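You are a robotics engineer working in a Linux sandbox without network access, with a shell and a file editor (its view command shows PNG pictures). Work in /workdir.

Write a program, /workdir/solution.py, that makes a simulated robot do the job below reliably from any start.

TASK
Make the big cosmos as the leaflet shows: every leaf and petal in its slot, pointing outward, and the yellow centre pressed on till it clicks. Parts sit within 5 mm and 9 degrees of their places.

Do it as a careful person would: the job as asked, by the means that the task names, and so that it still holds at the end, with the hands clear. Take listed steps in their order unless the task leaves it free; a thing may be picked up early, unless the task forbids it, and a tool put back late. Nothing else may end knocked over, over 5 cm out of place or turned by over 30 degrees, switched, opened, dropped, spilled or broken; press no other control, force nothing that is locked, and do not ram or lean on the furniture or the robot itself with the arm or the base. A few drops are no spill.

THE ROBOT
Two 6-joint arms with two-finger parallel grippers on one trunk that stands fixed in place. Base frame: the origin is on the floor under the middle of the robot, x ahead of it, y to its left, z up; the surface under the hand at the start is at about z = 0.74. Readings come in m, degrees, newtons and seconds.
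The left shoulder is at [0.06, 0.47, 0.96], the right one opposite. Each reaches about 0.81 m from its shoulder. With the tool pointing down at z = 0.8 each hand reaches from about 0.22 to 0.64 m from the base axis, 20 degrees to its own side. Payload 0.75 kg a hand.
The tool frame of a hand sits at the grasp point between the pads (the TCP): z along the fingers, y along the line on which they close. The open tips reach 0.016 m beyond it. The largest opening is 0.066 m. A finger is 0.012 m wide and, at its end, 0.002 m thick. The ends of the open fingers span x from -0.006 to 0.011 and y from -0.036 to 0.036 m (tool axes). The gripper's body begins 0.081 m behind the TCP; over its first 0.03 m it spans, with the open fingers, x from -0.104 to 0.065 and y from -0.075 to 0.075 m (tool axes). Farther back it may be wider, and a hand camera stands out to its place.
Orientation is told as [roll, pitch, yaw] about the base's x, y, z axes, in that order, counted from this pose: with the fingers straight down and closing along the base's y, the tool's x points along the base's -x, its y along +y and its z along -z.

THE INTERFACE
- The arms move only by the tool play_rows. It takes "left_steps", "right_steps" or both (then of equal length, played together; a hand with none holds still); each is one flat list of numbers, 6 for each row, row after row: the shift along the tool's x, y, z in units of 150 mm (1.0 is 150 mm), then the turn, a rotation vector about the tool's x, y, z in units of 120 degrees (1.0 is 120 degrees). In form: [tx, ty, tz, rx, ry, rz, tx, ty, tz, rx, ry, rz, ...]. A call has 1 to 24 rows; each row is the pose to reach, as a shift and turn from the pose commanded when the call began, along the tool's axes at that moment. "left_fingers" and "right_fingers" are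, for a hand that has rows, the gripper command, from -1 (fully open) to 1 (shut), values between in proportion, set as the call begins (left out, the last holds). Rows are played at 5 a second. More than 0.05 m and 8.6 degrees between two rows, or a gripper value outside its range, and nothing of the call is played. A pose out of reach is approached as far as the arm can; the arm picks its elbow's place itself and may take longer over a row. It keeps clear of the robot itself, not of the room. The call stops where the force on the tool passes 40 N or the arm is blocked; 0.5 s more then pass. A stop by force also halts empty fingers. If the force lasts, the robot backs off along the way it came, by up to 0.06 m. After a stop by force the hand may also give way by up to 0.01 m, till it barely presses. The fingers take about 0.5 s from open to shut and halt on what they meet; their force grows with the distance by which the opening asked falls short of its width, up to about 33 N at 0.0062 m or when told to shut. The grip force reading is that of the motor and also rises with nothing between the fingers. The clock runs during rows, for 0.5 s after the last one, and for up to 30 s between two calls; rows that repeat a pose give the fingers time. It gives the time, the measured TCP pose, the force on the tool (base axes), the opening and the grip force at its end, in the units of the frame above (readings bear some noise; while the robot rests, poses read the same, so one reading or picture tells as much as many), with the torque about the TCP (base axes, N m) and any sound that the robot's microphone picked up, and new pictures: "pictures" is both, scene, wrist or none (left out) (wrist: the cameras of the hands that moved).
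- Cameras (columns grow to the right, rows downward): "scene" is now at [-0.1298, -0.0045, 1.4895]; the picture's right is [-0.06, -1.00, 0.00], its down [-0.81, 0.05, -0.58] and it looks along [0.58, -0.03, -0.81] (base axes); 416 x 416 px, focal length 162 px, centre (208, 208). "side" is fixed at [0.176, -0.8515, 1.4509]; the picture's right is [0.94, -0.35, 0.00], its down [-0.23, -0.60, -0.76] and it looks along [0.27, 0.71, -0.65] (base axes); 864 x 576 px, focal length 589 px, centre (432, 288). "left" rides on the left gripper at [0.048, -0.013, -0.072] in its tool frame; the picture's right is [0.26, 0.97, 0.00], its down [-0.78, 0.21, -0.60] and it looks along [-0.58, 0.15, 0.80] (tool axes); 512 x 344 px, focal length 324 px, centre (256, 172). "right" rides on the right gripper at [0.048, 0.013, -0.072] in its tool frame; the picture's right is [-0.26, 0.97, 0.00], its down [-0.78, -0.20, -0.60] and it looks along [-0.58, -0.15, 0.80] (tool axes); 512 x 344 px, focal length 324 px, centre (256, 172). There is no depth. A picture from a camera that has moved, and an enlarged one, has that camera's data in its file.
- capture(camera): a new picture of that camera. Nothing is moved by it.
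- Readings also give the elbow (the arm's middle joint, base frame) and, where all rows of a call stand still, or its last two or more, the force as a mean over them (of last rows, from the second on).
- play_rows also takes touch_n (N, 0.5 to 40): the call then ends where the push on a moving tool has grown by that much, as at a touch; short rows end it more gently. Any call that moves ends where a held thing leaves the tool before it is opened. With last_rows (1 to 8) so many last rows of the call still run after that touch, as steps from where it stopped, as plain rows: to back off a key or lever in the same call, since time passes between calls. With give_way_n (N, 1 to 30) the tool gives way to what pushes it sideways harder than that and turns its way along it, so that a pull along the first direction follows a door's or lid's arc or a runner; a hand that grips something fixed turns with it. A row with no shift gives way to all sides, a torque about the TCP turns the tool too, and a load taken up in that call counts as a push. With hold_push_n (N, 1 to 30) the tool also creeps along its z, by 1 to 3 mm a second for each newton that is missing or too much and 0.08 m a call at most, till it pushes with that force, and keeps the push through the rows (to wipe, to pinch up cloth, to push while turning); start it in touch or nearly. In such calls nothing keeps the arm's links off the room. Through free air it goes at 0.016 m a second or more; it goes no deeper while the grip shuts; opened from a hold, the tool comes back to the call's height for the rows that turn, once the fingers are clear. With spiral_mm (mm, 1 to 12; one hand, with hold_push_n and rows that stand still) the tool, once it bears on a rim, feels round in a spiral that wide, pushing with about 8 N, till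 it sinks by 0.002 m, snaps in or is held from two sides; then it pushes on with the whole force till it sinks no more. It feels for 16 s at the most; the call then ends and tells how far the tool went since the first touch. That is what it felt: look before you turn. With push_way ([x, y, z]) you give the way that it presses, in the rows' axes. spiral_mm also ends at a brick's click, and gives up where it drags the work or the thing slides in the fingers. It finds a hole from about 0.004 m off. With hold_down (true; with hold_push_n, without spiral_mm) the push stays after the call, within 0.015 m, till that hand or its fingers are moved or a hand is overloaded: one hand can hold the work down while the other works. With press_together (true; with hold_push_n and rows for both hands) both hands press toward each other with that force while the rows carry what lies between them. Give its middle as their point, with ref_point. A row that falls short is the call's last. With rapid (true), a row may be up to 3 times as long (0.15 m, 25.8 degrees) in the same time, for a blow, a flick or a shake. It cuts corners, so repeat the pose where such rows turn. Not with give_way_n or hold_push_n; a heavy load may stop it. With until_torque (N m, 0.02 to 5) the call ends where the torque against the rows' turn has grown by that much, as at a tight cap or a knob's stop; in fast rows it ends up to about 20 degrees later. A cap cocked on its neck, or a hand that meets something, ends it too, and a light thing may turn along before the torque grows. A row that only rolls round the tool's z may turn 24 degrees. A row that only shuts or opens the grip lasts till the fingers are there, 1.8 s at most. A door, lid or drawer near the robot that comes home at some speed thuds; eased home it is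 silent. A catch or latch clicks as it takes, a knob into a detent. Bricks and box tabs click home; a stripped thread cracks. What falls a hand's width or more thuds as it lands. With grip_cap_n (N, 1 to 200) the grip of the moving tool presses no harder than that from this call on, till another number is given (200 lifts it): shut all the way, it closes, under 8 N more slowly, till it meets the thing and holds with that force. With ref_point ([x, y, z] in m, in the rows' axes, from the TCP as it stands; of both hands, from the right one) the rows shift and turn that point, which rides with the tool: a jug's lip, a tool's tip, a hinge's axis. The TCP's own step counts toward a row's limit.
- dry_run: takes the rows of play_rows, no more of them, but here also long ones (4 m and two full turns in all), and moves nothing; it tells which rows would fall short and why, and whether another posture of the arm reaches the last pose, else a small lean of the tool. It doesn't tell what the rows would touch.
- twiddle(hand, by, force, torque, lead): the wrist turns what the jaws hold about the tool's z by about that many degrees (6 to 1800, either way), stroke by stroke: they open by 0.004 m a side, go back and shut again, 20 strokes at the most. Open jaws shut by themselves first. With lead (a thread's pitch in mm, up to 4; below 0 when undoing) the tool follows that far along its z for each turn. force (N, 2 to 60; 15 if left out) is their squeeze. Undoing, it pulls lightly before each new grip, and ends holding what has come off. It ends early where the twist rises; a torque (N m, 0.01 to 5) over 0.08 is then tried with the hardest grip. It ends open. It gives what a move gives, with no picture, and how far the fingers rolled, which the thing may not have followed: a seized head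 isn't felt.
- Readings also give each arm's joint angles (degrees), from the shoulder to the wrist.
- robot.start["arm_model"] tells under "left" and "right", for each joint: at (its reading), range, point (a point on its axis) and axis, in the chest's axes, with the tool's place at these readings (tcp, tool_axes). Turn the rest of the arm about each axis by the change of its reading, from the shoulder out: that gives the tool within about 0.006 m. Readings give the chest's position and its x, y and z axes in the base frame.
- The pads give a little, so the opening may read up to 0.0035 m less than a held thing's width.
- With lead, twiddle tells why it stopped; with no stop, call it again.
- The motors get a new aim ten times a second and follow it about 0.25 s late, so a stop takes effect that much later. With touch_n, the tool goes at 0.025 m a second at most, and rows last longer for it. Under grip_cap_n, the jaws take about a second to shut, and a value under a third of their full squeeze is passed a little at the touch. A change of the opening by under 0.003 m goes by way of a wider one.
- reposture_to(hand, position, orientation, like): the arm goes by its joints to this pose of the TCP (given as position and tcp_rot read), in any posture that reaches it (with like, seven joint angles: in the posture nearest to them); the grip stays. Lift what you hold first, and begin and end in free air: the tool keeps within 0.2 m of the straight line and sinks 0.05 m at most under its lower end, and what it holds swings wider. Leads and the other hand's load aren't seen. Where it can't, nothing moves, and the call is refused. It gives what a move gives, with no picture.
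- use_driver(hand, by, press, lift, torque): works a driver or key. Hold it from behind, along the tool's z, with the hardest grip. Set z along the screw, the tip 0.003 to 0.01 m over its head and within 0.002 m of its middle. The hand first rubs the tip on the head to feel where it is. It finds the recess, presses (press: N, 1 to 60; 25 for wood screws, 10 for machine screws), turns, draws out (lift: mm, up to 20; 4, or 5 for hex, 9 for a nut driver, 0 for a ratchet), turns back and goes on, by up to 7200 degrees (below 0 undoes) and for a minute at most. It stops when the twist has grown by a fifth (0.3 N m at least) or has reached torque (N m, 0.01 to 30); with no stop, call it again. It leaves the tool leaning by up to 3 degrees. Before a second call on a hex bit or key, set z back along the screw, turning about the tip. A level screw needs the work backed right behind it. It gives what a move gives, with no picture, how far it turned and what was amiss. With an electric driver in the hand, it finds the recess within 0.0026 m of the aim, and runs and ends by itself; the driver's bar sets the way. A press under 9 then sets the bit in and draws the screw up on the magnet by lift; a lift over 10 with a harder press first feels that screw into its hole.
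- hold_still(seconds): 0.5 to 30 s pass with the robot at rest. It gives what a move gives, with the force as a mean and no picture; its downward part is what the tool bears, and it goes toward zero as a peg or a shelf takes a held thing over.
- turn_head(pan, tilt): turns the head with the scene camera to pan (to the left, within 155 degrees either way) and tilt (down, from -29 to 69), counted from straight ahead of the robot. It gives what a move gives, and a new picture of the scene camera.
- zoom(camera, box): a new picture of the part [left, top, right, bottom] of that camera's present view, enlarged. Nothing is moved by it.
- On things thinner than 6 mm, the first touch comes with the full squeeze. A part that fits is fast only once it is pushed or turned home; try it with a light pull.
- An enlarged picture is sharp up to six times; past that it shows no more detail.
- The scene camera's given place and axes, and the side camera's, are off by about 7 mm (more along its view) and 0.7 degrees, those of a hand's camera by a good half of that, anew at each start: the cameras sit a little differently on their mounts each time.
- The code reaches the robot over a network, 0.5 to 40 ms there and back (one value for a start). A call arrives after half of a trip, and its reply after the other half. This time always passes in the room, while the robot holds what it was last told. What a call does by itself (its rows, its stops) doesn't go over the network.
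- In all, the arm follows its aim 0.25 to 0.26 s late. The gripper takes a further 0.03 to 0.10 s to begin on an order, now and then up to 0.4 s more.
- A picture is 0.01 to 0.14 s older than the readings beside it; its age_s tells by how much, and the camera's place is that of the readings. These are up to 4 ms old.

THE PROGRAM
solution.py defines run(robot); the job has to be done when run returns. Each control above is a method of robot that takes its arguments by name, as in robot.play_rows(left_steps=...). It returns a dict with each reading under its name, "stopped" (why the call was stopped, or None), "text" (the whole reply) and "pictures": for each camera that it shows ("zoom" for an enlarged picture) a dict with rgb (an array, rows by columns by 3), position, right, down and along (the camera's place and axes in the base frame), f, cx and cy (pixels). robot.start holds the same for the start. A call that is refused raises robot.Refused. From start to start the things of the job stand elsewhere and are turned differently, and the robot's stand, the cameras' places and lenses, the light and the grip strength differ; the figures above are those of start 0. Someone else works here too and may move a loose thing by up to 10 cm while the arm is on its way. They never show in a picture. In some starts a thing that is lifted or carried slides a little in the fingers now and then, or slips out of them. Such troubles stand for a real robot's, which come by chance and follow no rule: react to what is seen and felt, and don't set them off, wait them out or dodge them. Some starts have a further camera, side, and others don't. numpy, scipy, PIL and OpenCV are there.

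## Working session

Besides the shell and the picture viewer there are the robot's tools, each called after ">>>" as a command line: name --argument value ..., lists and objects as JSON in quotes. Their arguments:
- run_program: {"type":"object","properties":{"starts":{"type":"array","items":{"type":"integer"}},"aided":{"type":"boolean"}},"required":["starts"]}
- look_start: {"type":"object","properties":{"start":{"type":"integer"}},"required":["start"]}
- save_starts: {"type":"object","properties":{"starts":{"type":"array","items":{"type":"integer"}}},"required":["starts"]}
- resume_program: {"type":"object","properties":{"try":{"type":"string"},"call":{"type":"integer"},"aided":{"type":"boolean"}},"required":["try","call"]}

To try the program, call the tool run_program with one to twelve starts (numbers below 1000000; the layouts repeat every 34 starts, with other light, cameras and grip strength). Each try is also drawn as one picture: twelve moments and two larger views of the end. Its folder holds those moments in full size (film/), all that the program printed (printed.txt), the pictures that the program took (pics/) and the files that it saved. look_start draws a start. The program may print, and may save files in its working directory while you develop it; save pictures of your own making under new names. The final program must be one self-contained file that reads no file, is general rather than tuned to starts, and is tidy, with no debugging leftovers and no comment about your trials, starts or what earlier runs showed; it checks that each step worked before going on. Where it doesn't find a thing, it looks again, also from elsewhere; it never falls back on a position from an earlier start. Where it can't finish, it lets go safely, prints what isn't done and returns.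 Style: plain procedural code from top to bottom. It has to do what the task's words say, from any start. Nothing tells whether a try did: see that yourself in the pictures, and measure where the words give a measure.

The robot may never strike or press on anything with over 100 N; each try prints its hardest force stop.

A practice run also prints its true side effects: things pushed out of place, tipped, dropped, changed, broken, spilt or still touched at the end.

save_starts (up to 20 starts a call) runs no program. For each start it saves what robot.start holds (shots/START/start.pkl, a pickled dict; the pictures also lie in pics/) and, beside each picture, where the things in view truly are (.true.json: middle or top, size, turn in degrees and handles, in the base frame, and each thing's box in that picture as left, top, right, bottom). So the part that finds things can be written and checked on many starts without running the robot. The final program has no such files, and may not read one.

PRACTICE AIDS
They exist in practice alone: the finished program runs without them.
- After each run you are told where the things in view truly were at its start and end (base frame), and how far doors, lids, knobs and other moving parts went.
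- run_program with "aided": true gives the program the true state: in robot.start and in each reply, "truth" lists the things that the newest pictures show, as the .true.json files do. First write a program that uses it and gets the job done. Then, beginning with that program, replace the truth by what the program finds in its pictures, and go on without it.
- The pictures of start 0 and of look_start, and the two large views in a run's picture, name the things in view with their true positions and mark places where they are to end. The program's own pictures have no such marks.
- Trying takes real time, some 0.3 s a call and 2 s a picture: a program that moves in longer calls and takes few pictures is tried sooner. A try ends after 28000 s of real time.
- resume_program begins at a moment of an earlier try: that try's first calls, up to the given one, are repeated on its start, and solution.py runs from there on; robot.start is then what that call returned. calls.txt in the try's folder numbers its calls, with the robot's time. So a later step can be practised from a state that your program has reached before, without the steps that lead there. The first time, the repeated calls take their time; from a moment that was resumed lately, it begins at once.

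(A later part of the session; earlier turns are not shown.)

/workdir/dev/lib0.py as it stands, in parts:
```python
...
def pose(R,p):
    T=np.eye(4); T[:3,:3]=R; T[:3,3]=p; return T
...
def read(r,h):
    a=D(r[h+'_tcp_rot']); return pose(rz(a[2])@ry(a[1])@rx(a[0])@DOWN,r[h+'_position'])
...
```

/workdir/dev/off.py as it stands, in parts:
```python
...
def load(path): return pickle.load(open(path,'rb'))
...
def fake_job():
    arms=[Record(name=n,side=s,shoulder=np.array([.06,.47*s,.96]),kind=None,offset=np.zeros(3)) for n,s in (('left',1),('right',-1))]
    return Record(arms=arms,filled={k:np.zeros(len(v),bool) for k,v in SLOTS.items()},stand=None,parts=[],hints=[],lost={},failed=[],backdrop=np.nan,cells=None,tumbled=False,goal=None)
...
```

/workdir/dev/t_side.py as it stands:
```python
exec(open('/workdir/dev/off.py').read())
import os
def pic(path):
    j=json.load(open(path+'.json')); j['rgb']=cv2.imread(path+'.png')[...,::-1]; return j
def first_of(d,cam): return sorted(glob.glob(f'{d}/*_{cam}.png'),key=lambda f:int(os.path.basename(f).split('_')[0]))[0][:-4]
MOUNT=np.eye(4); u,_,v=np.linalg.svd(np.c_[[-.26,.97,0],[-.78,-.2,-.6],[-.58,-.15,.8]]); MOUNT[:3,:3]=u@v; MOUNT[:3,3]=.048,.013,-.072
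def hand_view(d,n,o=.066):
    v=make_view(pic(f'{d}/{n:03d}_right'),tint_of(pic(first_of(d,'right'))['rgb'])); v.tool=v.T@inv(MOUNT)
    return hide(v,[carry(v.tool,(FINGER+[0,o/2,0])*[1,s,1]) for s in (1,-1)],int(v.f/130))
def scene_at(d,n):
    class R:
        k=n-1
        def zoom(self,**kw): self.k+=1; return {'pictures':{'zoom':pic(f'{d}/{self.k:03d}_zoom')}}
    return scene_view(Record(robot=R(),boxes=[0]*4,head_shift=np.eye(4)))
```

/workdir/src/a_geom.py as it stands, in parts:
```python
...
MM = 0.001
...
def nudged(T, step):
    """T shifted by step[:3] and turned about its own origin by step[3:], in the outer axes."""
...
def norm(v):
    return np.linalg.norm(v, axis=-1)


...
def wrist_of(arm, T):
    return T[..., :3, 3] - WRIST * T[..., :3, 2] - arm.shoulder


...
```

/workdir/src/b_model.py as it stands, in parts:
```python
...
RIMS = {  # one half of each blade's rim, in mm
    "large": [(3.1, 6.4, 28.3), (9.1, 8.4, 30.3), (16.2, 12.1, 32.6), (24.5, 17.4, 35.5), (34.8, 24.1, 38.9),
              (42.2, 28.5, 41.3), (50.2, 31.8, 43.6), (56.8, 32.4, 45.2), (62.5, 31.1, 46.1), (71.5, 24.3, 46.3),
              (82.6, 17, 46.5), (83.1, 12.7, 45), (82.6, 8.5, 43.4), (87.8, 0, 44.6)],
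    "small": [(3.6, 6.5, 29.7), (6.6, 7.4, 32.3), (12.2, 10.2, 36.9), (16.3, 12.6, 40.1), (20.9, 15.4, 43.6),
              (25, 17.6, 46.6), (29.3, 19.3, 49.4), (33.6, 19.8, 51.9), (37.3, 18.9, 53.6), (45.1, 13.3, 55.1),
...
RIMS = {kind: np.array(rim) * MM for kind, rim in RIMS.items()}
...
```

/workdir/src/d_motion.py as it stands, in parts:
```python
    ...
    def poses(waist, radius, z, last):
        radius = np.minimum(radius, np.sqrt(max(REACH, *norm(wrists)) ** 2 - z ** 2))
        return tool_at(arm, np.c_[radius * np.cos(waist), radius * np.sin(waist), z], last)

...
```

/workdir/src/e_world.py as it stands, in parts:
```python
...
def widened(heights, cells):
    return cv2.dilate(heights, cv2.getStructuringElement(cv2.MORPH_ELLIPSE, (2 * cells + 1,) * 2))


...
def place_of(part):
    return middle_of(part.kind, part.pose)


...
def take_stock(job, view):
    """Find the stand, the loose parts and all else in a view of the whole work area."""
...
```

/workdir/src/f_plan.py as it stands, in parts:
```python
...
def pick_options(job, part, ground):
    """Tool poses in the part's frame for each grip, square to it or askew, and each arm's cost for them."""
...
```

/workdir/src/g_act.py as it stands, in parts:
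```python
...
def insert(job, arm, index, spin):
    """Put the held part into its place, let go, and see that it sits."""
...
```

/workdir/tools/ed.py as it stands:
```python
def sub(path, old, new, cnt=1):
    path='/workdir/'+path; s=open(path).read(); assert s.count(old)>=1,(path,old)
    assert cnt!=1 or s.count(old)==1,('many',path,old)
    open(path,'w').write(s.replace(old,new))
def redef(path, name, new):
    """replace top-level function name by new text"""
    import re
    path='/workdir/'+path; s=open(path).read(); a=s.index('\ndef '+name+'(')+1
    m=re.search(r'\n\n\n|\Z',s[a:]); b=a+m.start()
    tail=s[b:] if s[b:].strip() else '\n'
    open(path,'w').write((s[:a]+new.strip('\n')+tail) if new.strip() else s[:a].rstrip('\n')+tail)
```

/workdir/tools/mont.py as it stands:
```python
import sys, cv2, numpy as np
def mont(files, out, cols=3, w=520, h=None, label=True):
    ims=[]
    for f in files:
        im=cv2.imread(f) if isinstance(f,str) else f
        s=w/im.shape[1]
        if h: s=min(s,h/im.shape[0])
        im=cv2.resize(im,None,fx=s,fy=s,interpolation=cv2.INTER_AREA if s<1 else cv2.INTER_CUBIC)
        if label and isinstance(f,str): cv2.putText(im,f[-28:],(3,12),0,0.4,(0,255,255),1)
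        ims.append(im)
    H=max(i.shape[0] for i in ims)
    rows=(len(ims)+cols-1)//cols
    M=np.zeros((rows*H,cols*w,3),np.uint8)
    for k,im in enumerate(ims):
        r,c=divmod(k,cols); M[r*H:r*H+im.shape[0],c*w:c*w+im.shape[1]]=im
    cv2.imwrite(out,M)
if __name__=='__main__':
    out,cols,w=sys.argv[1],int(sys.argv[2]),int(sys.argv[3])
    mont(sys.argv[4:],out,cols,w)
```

View /workdir/tmp/b.png

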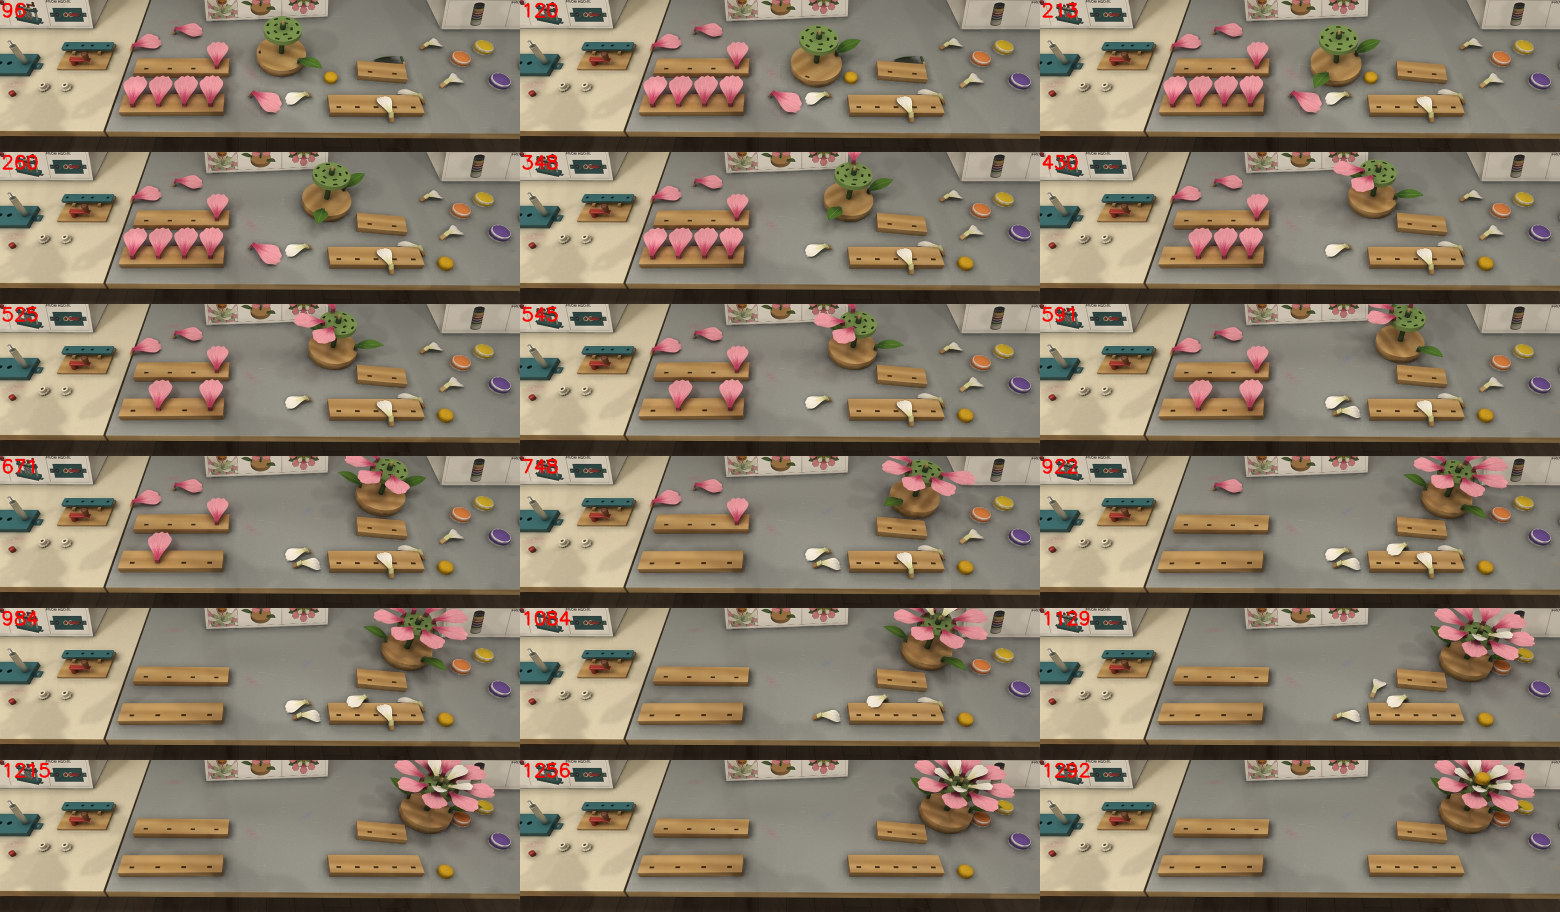

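View /workdir/tmp/a.png

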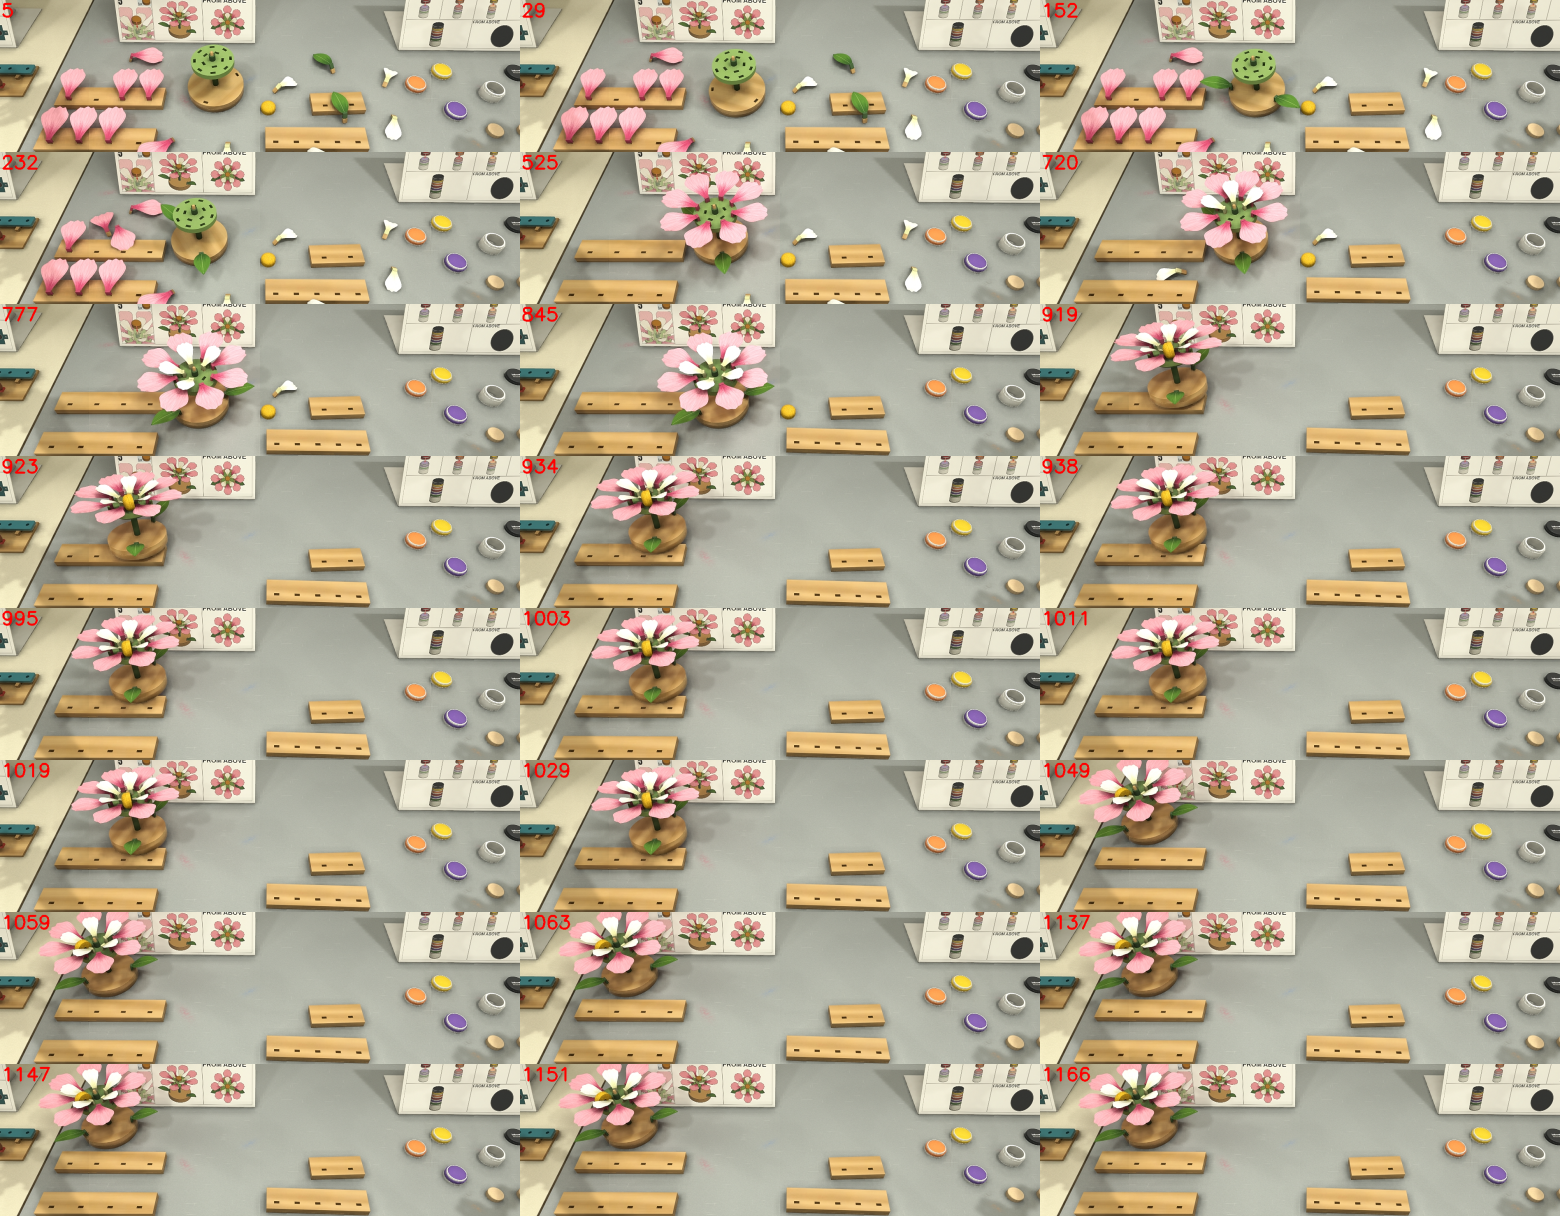

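```bash
cd /workdir; python - <<'E'
import sys,glob,os,json; sys.path.insert(0,'tools')
from mont import mont
import cv2, numpy as np
Q='keep/p3093/'
k=lambda f:int(os.path.basename(f).split('_')[0])
r=[f for f in sorted(glob.glob(Q+'*.png'),key=k) if 848<k(f)<919]
ims=[]
for f in r:
    j=json.load(open(f[:-4]+'.json')); print(f[-13:],j['position'],j['along'])
    im=cv2.imread(f); cv2.putText(im,str(k(f)),(3,25),0,.9,(0,0,255),2); ims.append(im)
mont(ims[:20],'tmp/a.png',5,320)
E
sed -n '812,893p' runs/047_start3093/calls.txt | awk '{printf "%s:%s%s ",$1,$2,substr($4,1,1)}'; cat > tmp/t4.py <<'E'
exec(open('/workdir/dev/t_side.py').read())
for n,full in ((5,0),(1053,1)):
    job=fake_job()
    for k in RIMS: job.filled[k][:]=full
    v=scene_at('keep/p3092',n); take_stock(job,v)
    print(job.stand[:3,3]/MM, 'true 540 132 / 462 149')
    p=job.parts[-1]; print(p.kind,place_of(p)/MM,round(p.score,2))
ground = Record(fine=job.fixed, wide=widened(job.fixed, 3), flower=0 * job.fixed)
P=p.pose
for d in (0,5,10,15,20,25,30,40):
    p.pose=nudged(P,[-d*MM,0,0]); poses,o,c=pick_options(job,p,ground)
    k=np.unravel_index(c.argmin(),c.shape); print(d,c.min(),int(k[2]),np.isfinite(c).sum(), norm(wrist_of(job.arms[1],p.pose@poses[k[1:]])), (p.pose@poses[k[1:]])[:3,2]*100)
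E
echo; python tmp/t4.py
```

```text
852_right.png [0.4487, -0.0325, 0.939] [-0.1994, -0.1721, -0.9647]
854_right.png [0.446, -0.0482, 0.8759] [-0.1898, -0.1577, -0.9691]
856_right.png [0.4443, -0.0383, 0.8591] [-0.1879, -0.1514, -0.9705]
862_right.png [0.4463, -0.0319, 0.8839] [-0.1958, -0.1512, -0.969]
864_right.png [0.3265, -0.0106, 0.8823] [-0.1951, -0.1683, -0.9663]
/875_left.png [0.3556, 0.0086, 0.9454] [-0.5103, 0.0548, -0.8583]
/877_left.png [0.3641, -0.0093, 0.8673] [-0.6367, 0.1205, -0.7616]
/879_left.png [0.362, -0.0157, 0.8693] [-0.6508, 0.1198, -0.7498]
/881_left.png [0.3619, -0.0154, 0.8545] [-0.6561, 0.1217, -0.7447]
/890_left.png [0.3638, -0.0144, 0.8812] [-0.6595, 0.1303, -0.7404]
/892_left.png [0.5241, 0.1204, 1.0374] [-0.711, -0.0797, -0.6986]
/894_left.png [0.5086, 0.1264, 1.0] [-0.7152, -0.0919, -0.6928]
/896_left.png [0.5233, 0.2039, 1.0022] [-0.709, -0.1089, -0.6967]
/908_left.png [0.5104, 0.1248, 0.9929] [-0.7435, -0.1018, -0.661]
812:1034.7p 813:1035.6p 814:1036.7p 815:1037.8p 816:1043.6p 817:1045.3p 818:1050.7p 819:1056.0p 820:1056.0c 821:1059.8p 822:1059.8c 823:1060.6p 824:1060.6c 825:1061.9p 826:1061.9c 827:1062.8p 828:1063.5p 829:1064.2p 830:1064.9p 831:1065.6p 832:1067.3p 833:1068.6p 834:1068.6c 835:1071.8p 836:1071.8c 837:1073.1p 838:1073.1c 839:1074.5p 840:1074.5c 841:1075.8p 842:1076.5p 843:1077.2p 844:1078.2p 845:1079.1p 846:1080.3p 847:1081.4p 848:1082.9p 849:1084.7p 850:1086.2p 851:1087.3p 852:1087.3c 853:1088.4p 854:1090.1p 855:1091.0p 856:1093.5p 857:1094.4p 858:1095.1p 859:1096.2p 860:1097.1p 861:1102.5p 862:1103.4p 863:1103.4z 864:1103.4z 865:1103.4z 866:1103.5z 867:1104.2z 868:1104.2z 869:1104.3z 870:1104.3z 871:1109.1p 872:1109.1c 873:1111.2p 874:1111.2c 875:1115.7p 876:1116.7p 877:1120.4p 878:1120.4z 879:1120.4z 880:1120.4z 881:1120.4z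 882:1121.0z 883:1121.0z 884:1121.0z 885:1121.0z 886:1126.9p 887:1129.0p 888:1129.1c 889:1134.8p 890:1140.2p 891:1143.7p 892:1143.7c 893:1149.7p 
[551.7 145.3 865. ] true 540 132 / 462 149
centre [651.6 -22.3 750.5] 0.98
[471.2 162.4 865. ] true 540 132 / 462 149
centre [651.4 -22.3 750.6] 0.98
0 inf 0 0 0.818921141906938 [-42.8   0.  -90.4]
5 inf 0 0 0.8147405909811343 [-42.8   0.  -90.4]
10 inf 0 0 0.810569321231943 [-42.8   0.  -90.4]
15 inf 0 0 0.8064074766844225 [-42.8   0.  -90.4]
20 inf 0 0 0.8022552040234219 [-42.8   0.  -90.4]
25 inf 0 0 0.7981126526454689 [-42.8   0.  -90.4]
30 inf 0 0 0.7939799747115237 [-42.8   0.  -90.4]
40 0.9278926224042672 14 1 0.5729602095701531 [ 58.6  34.2 -73.4]
```

View /workdir/tmp/a.png

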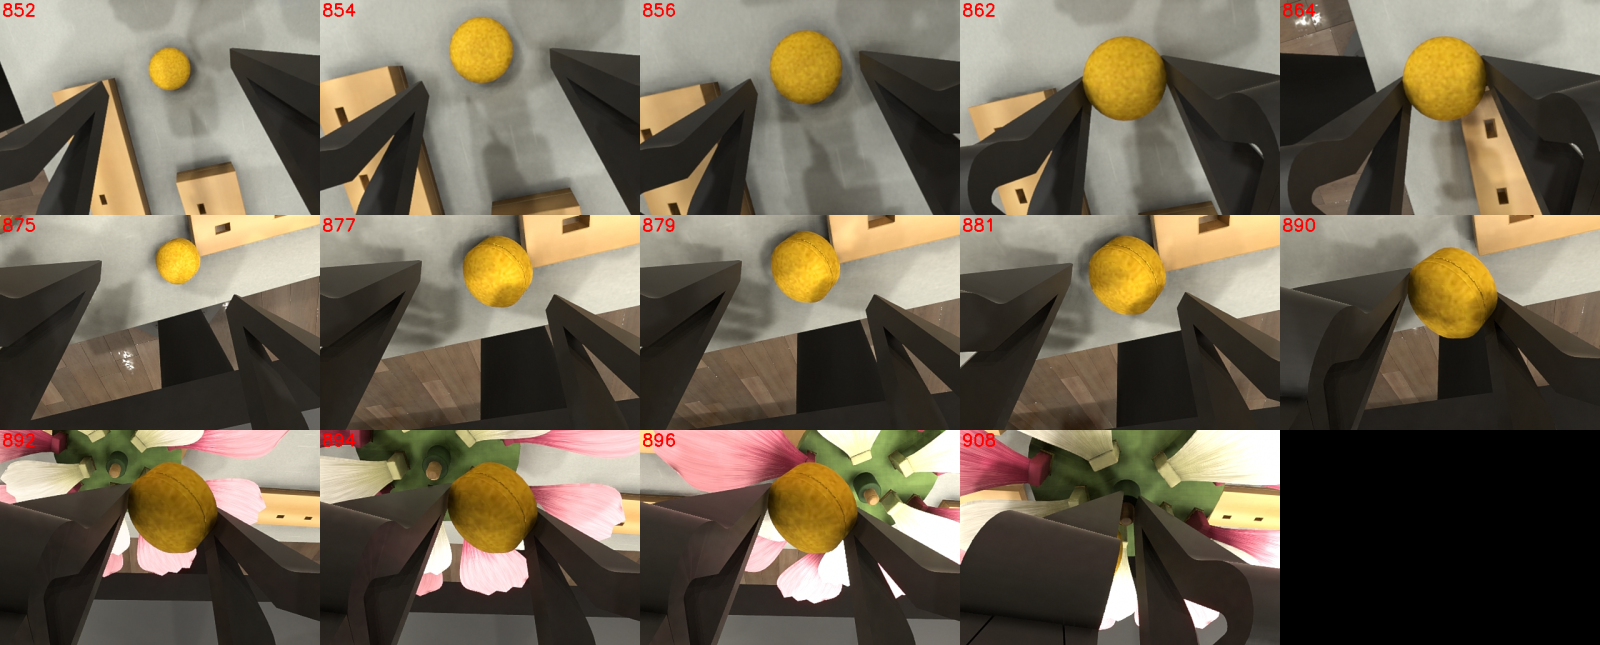

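```bash
cd /workdir; ls; wc -l src/*.py; cmp solution.py final_047.py && echo same; cat tools/hd.py
```

```text
__pycache__
dev
final_037.py
final_047.py
keep
mk.sh
pics
runs
shots
solution.py
src
src_025
src_026
src_027
src_028
src_031
src_035
src_036
src_037
src_before_ctx
start0
tmp
tools
   137 src/a_geom.py
   170 src/b_model.py
   397 src/c_vision.py
   196 src/d_motion.py
   190 src/e_world.py
   479 src/f_plan.py
   432 src/g_act.py
   146 src/h_run.py
  2147 total
same
import sys; sys.path.insert(0,'/workdir/tools')
from ed import *
A,B,C,D,E,F,G,H=[f'src/{n}.py' for n in 'a_geom b_model c_vision d_motion e_world f_plan g_act h_run'.split()]
```

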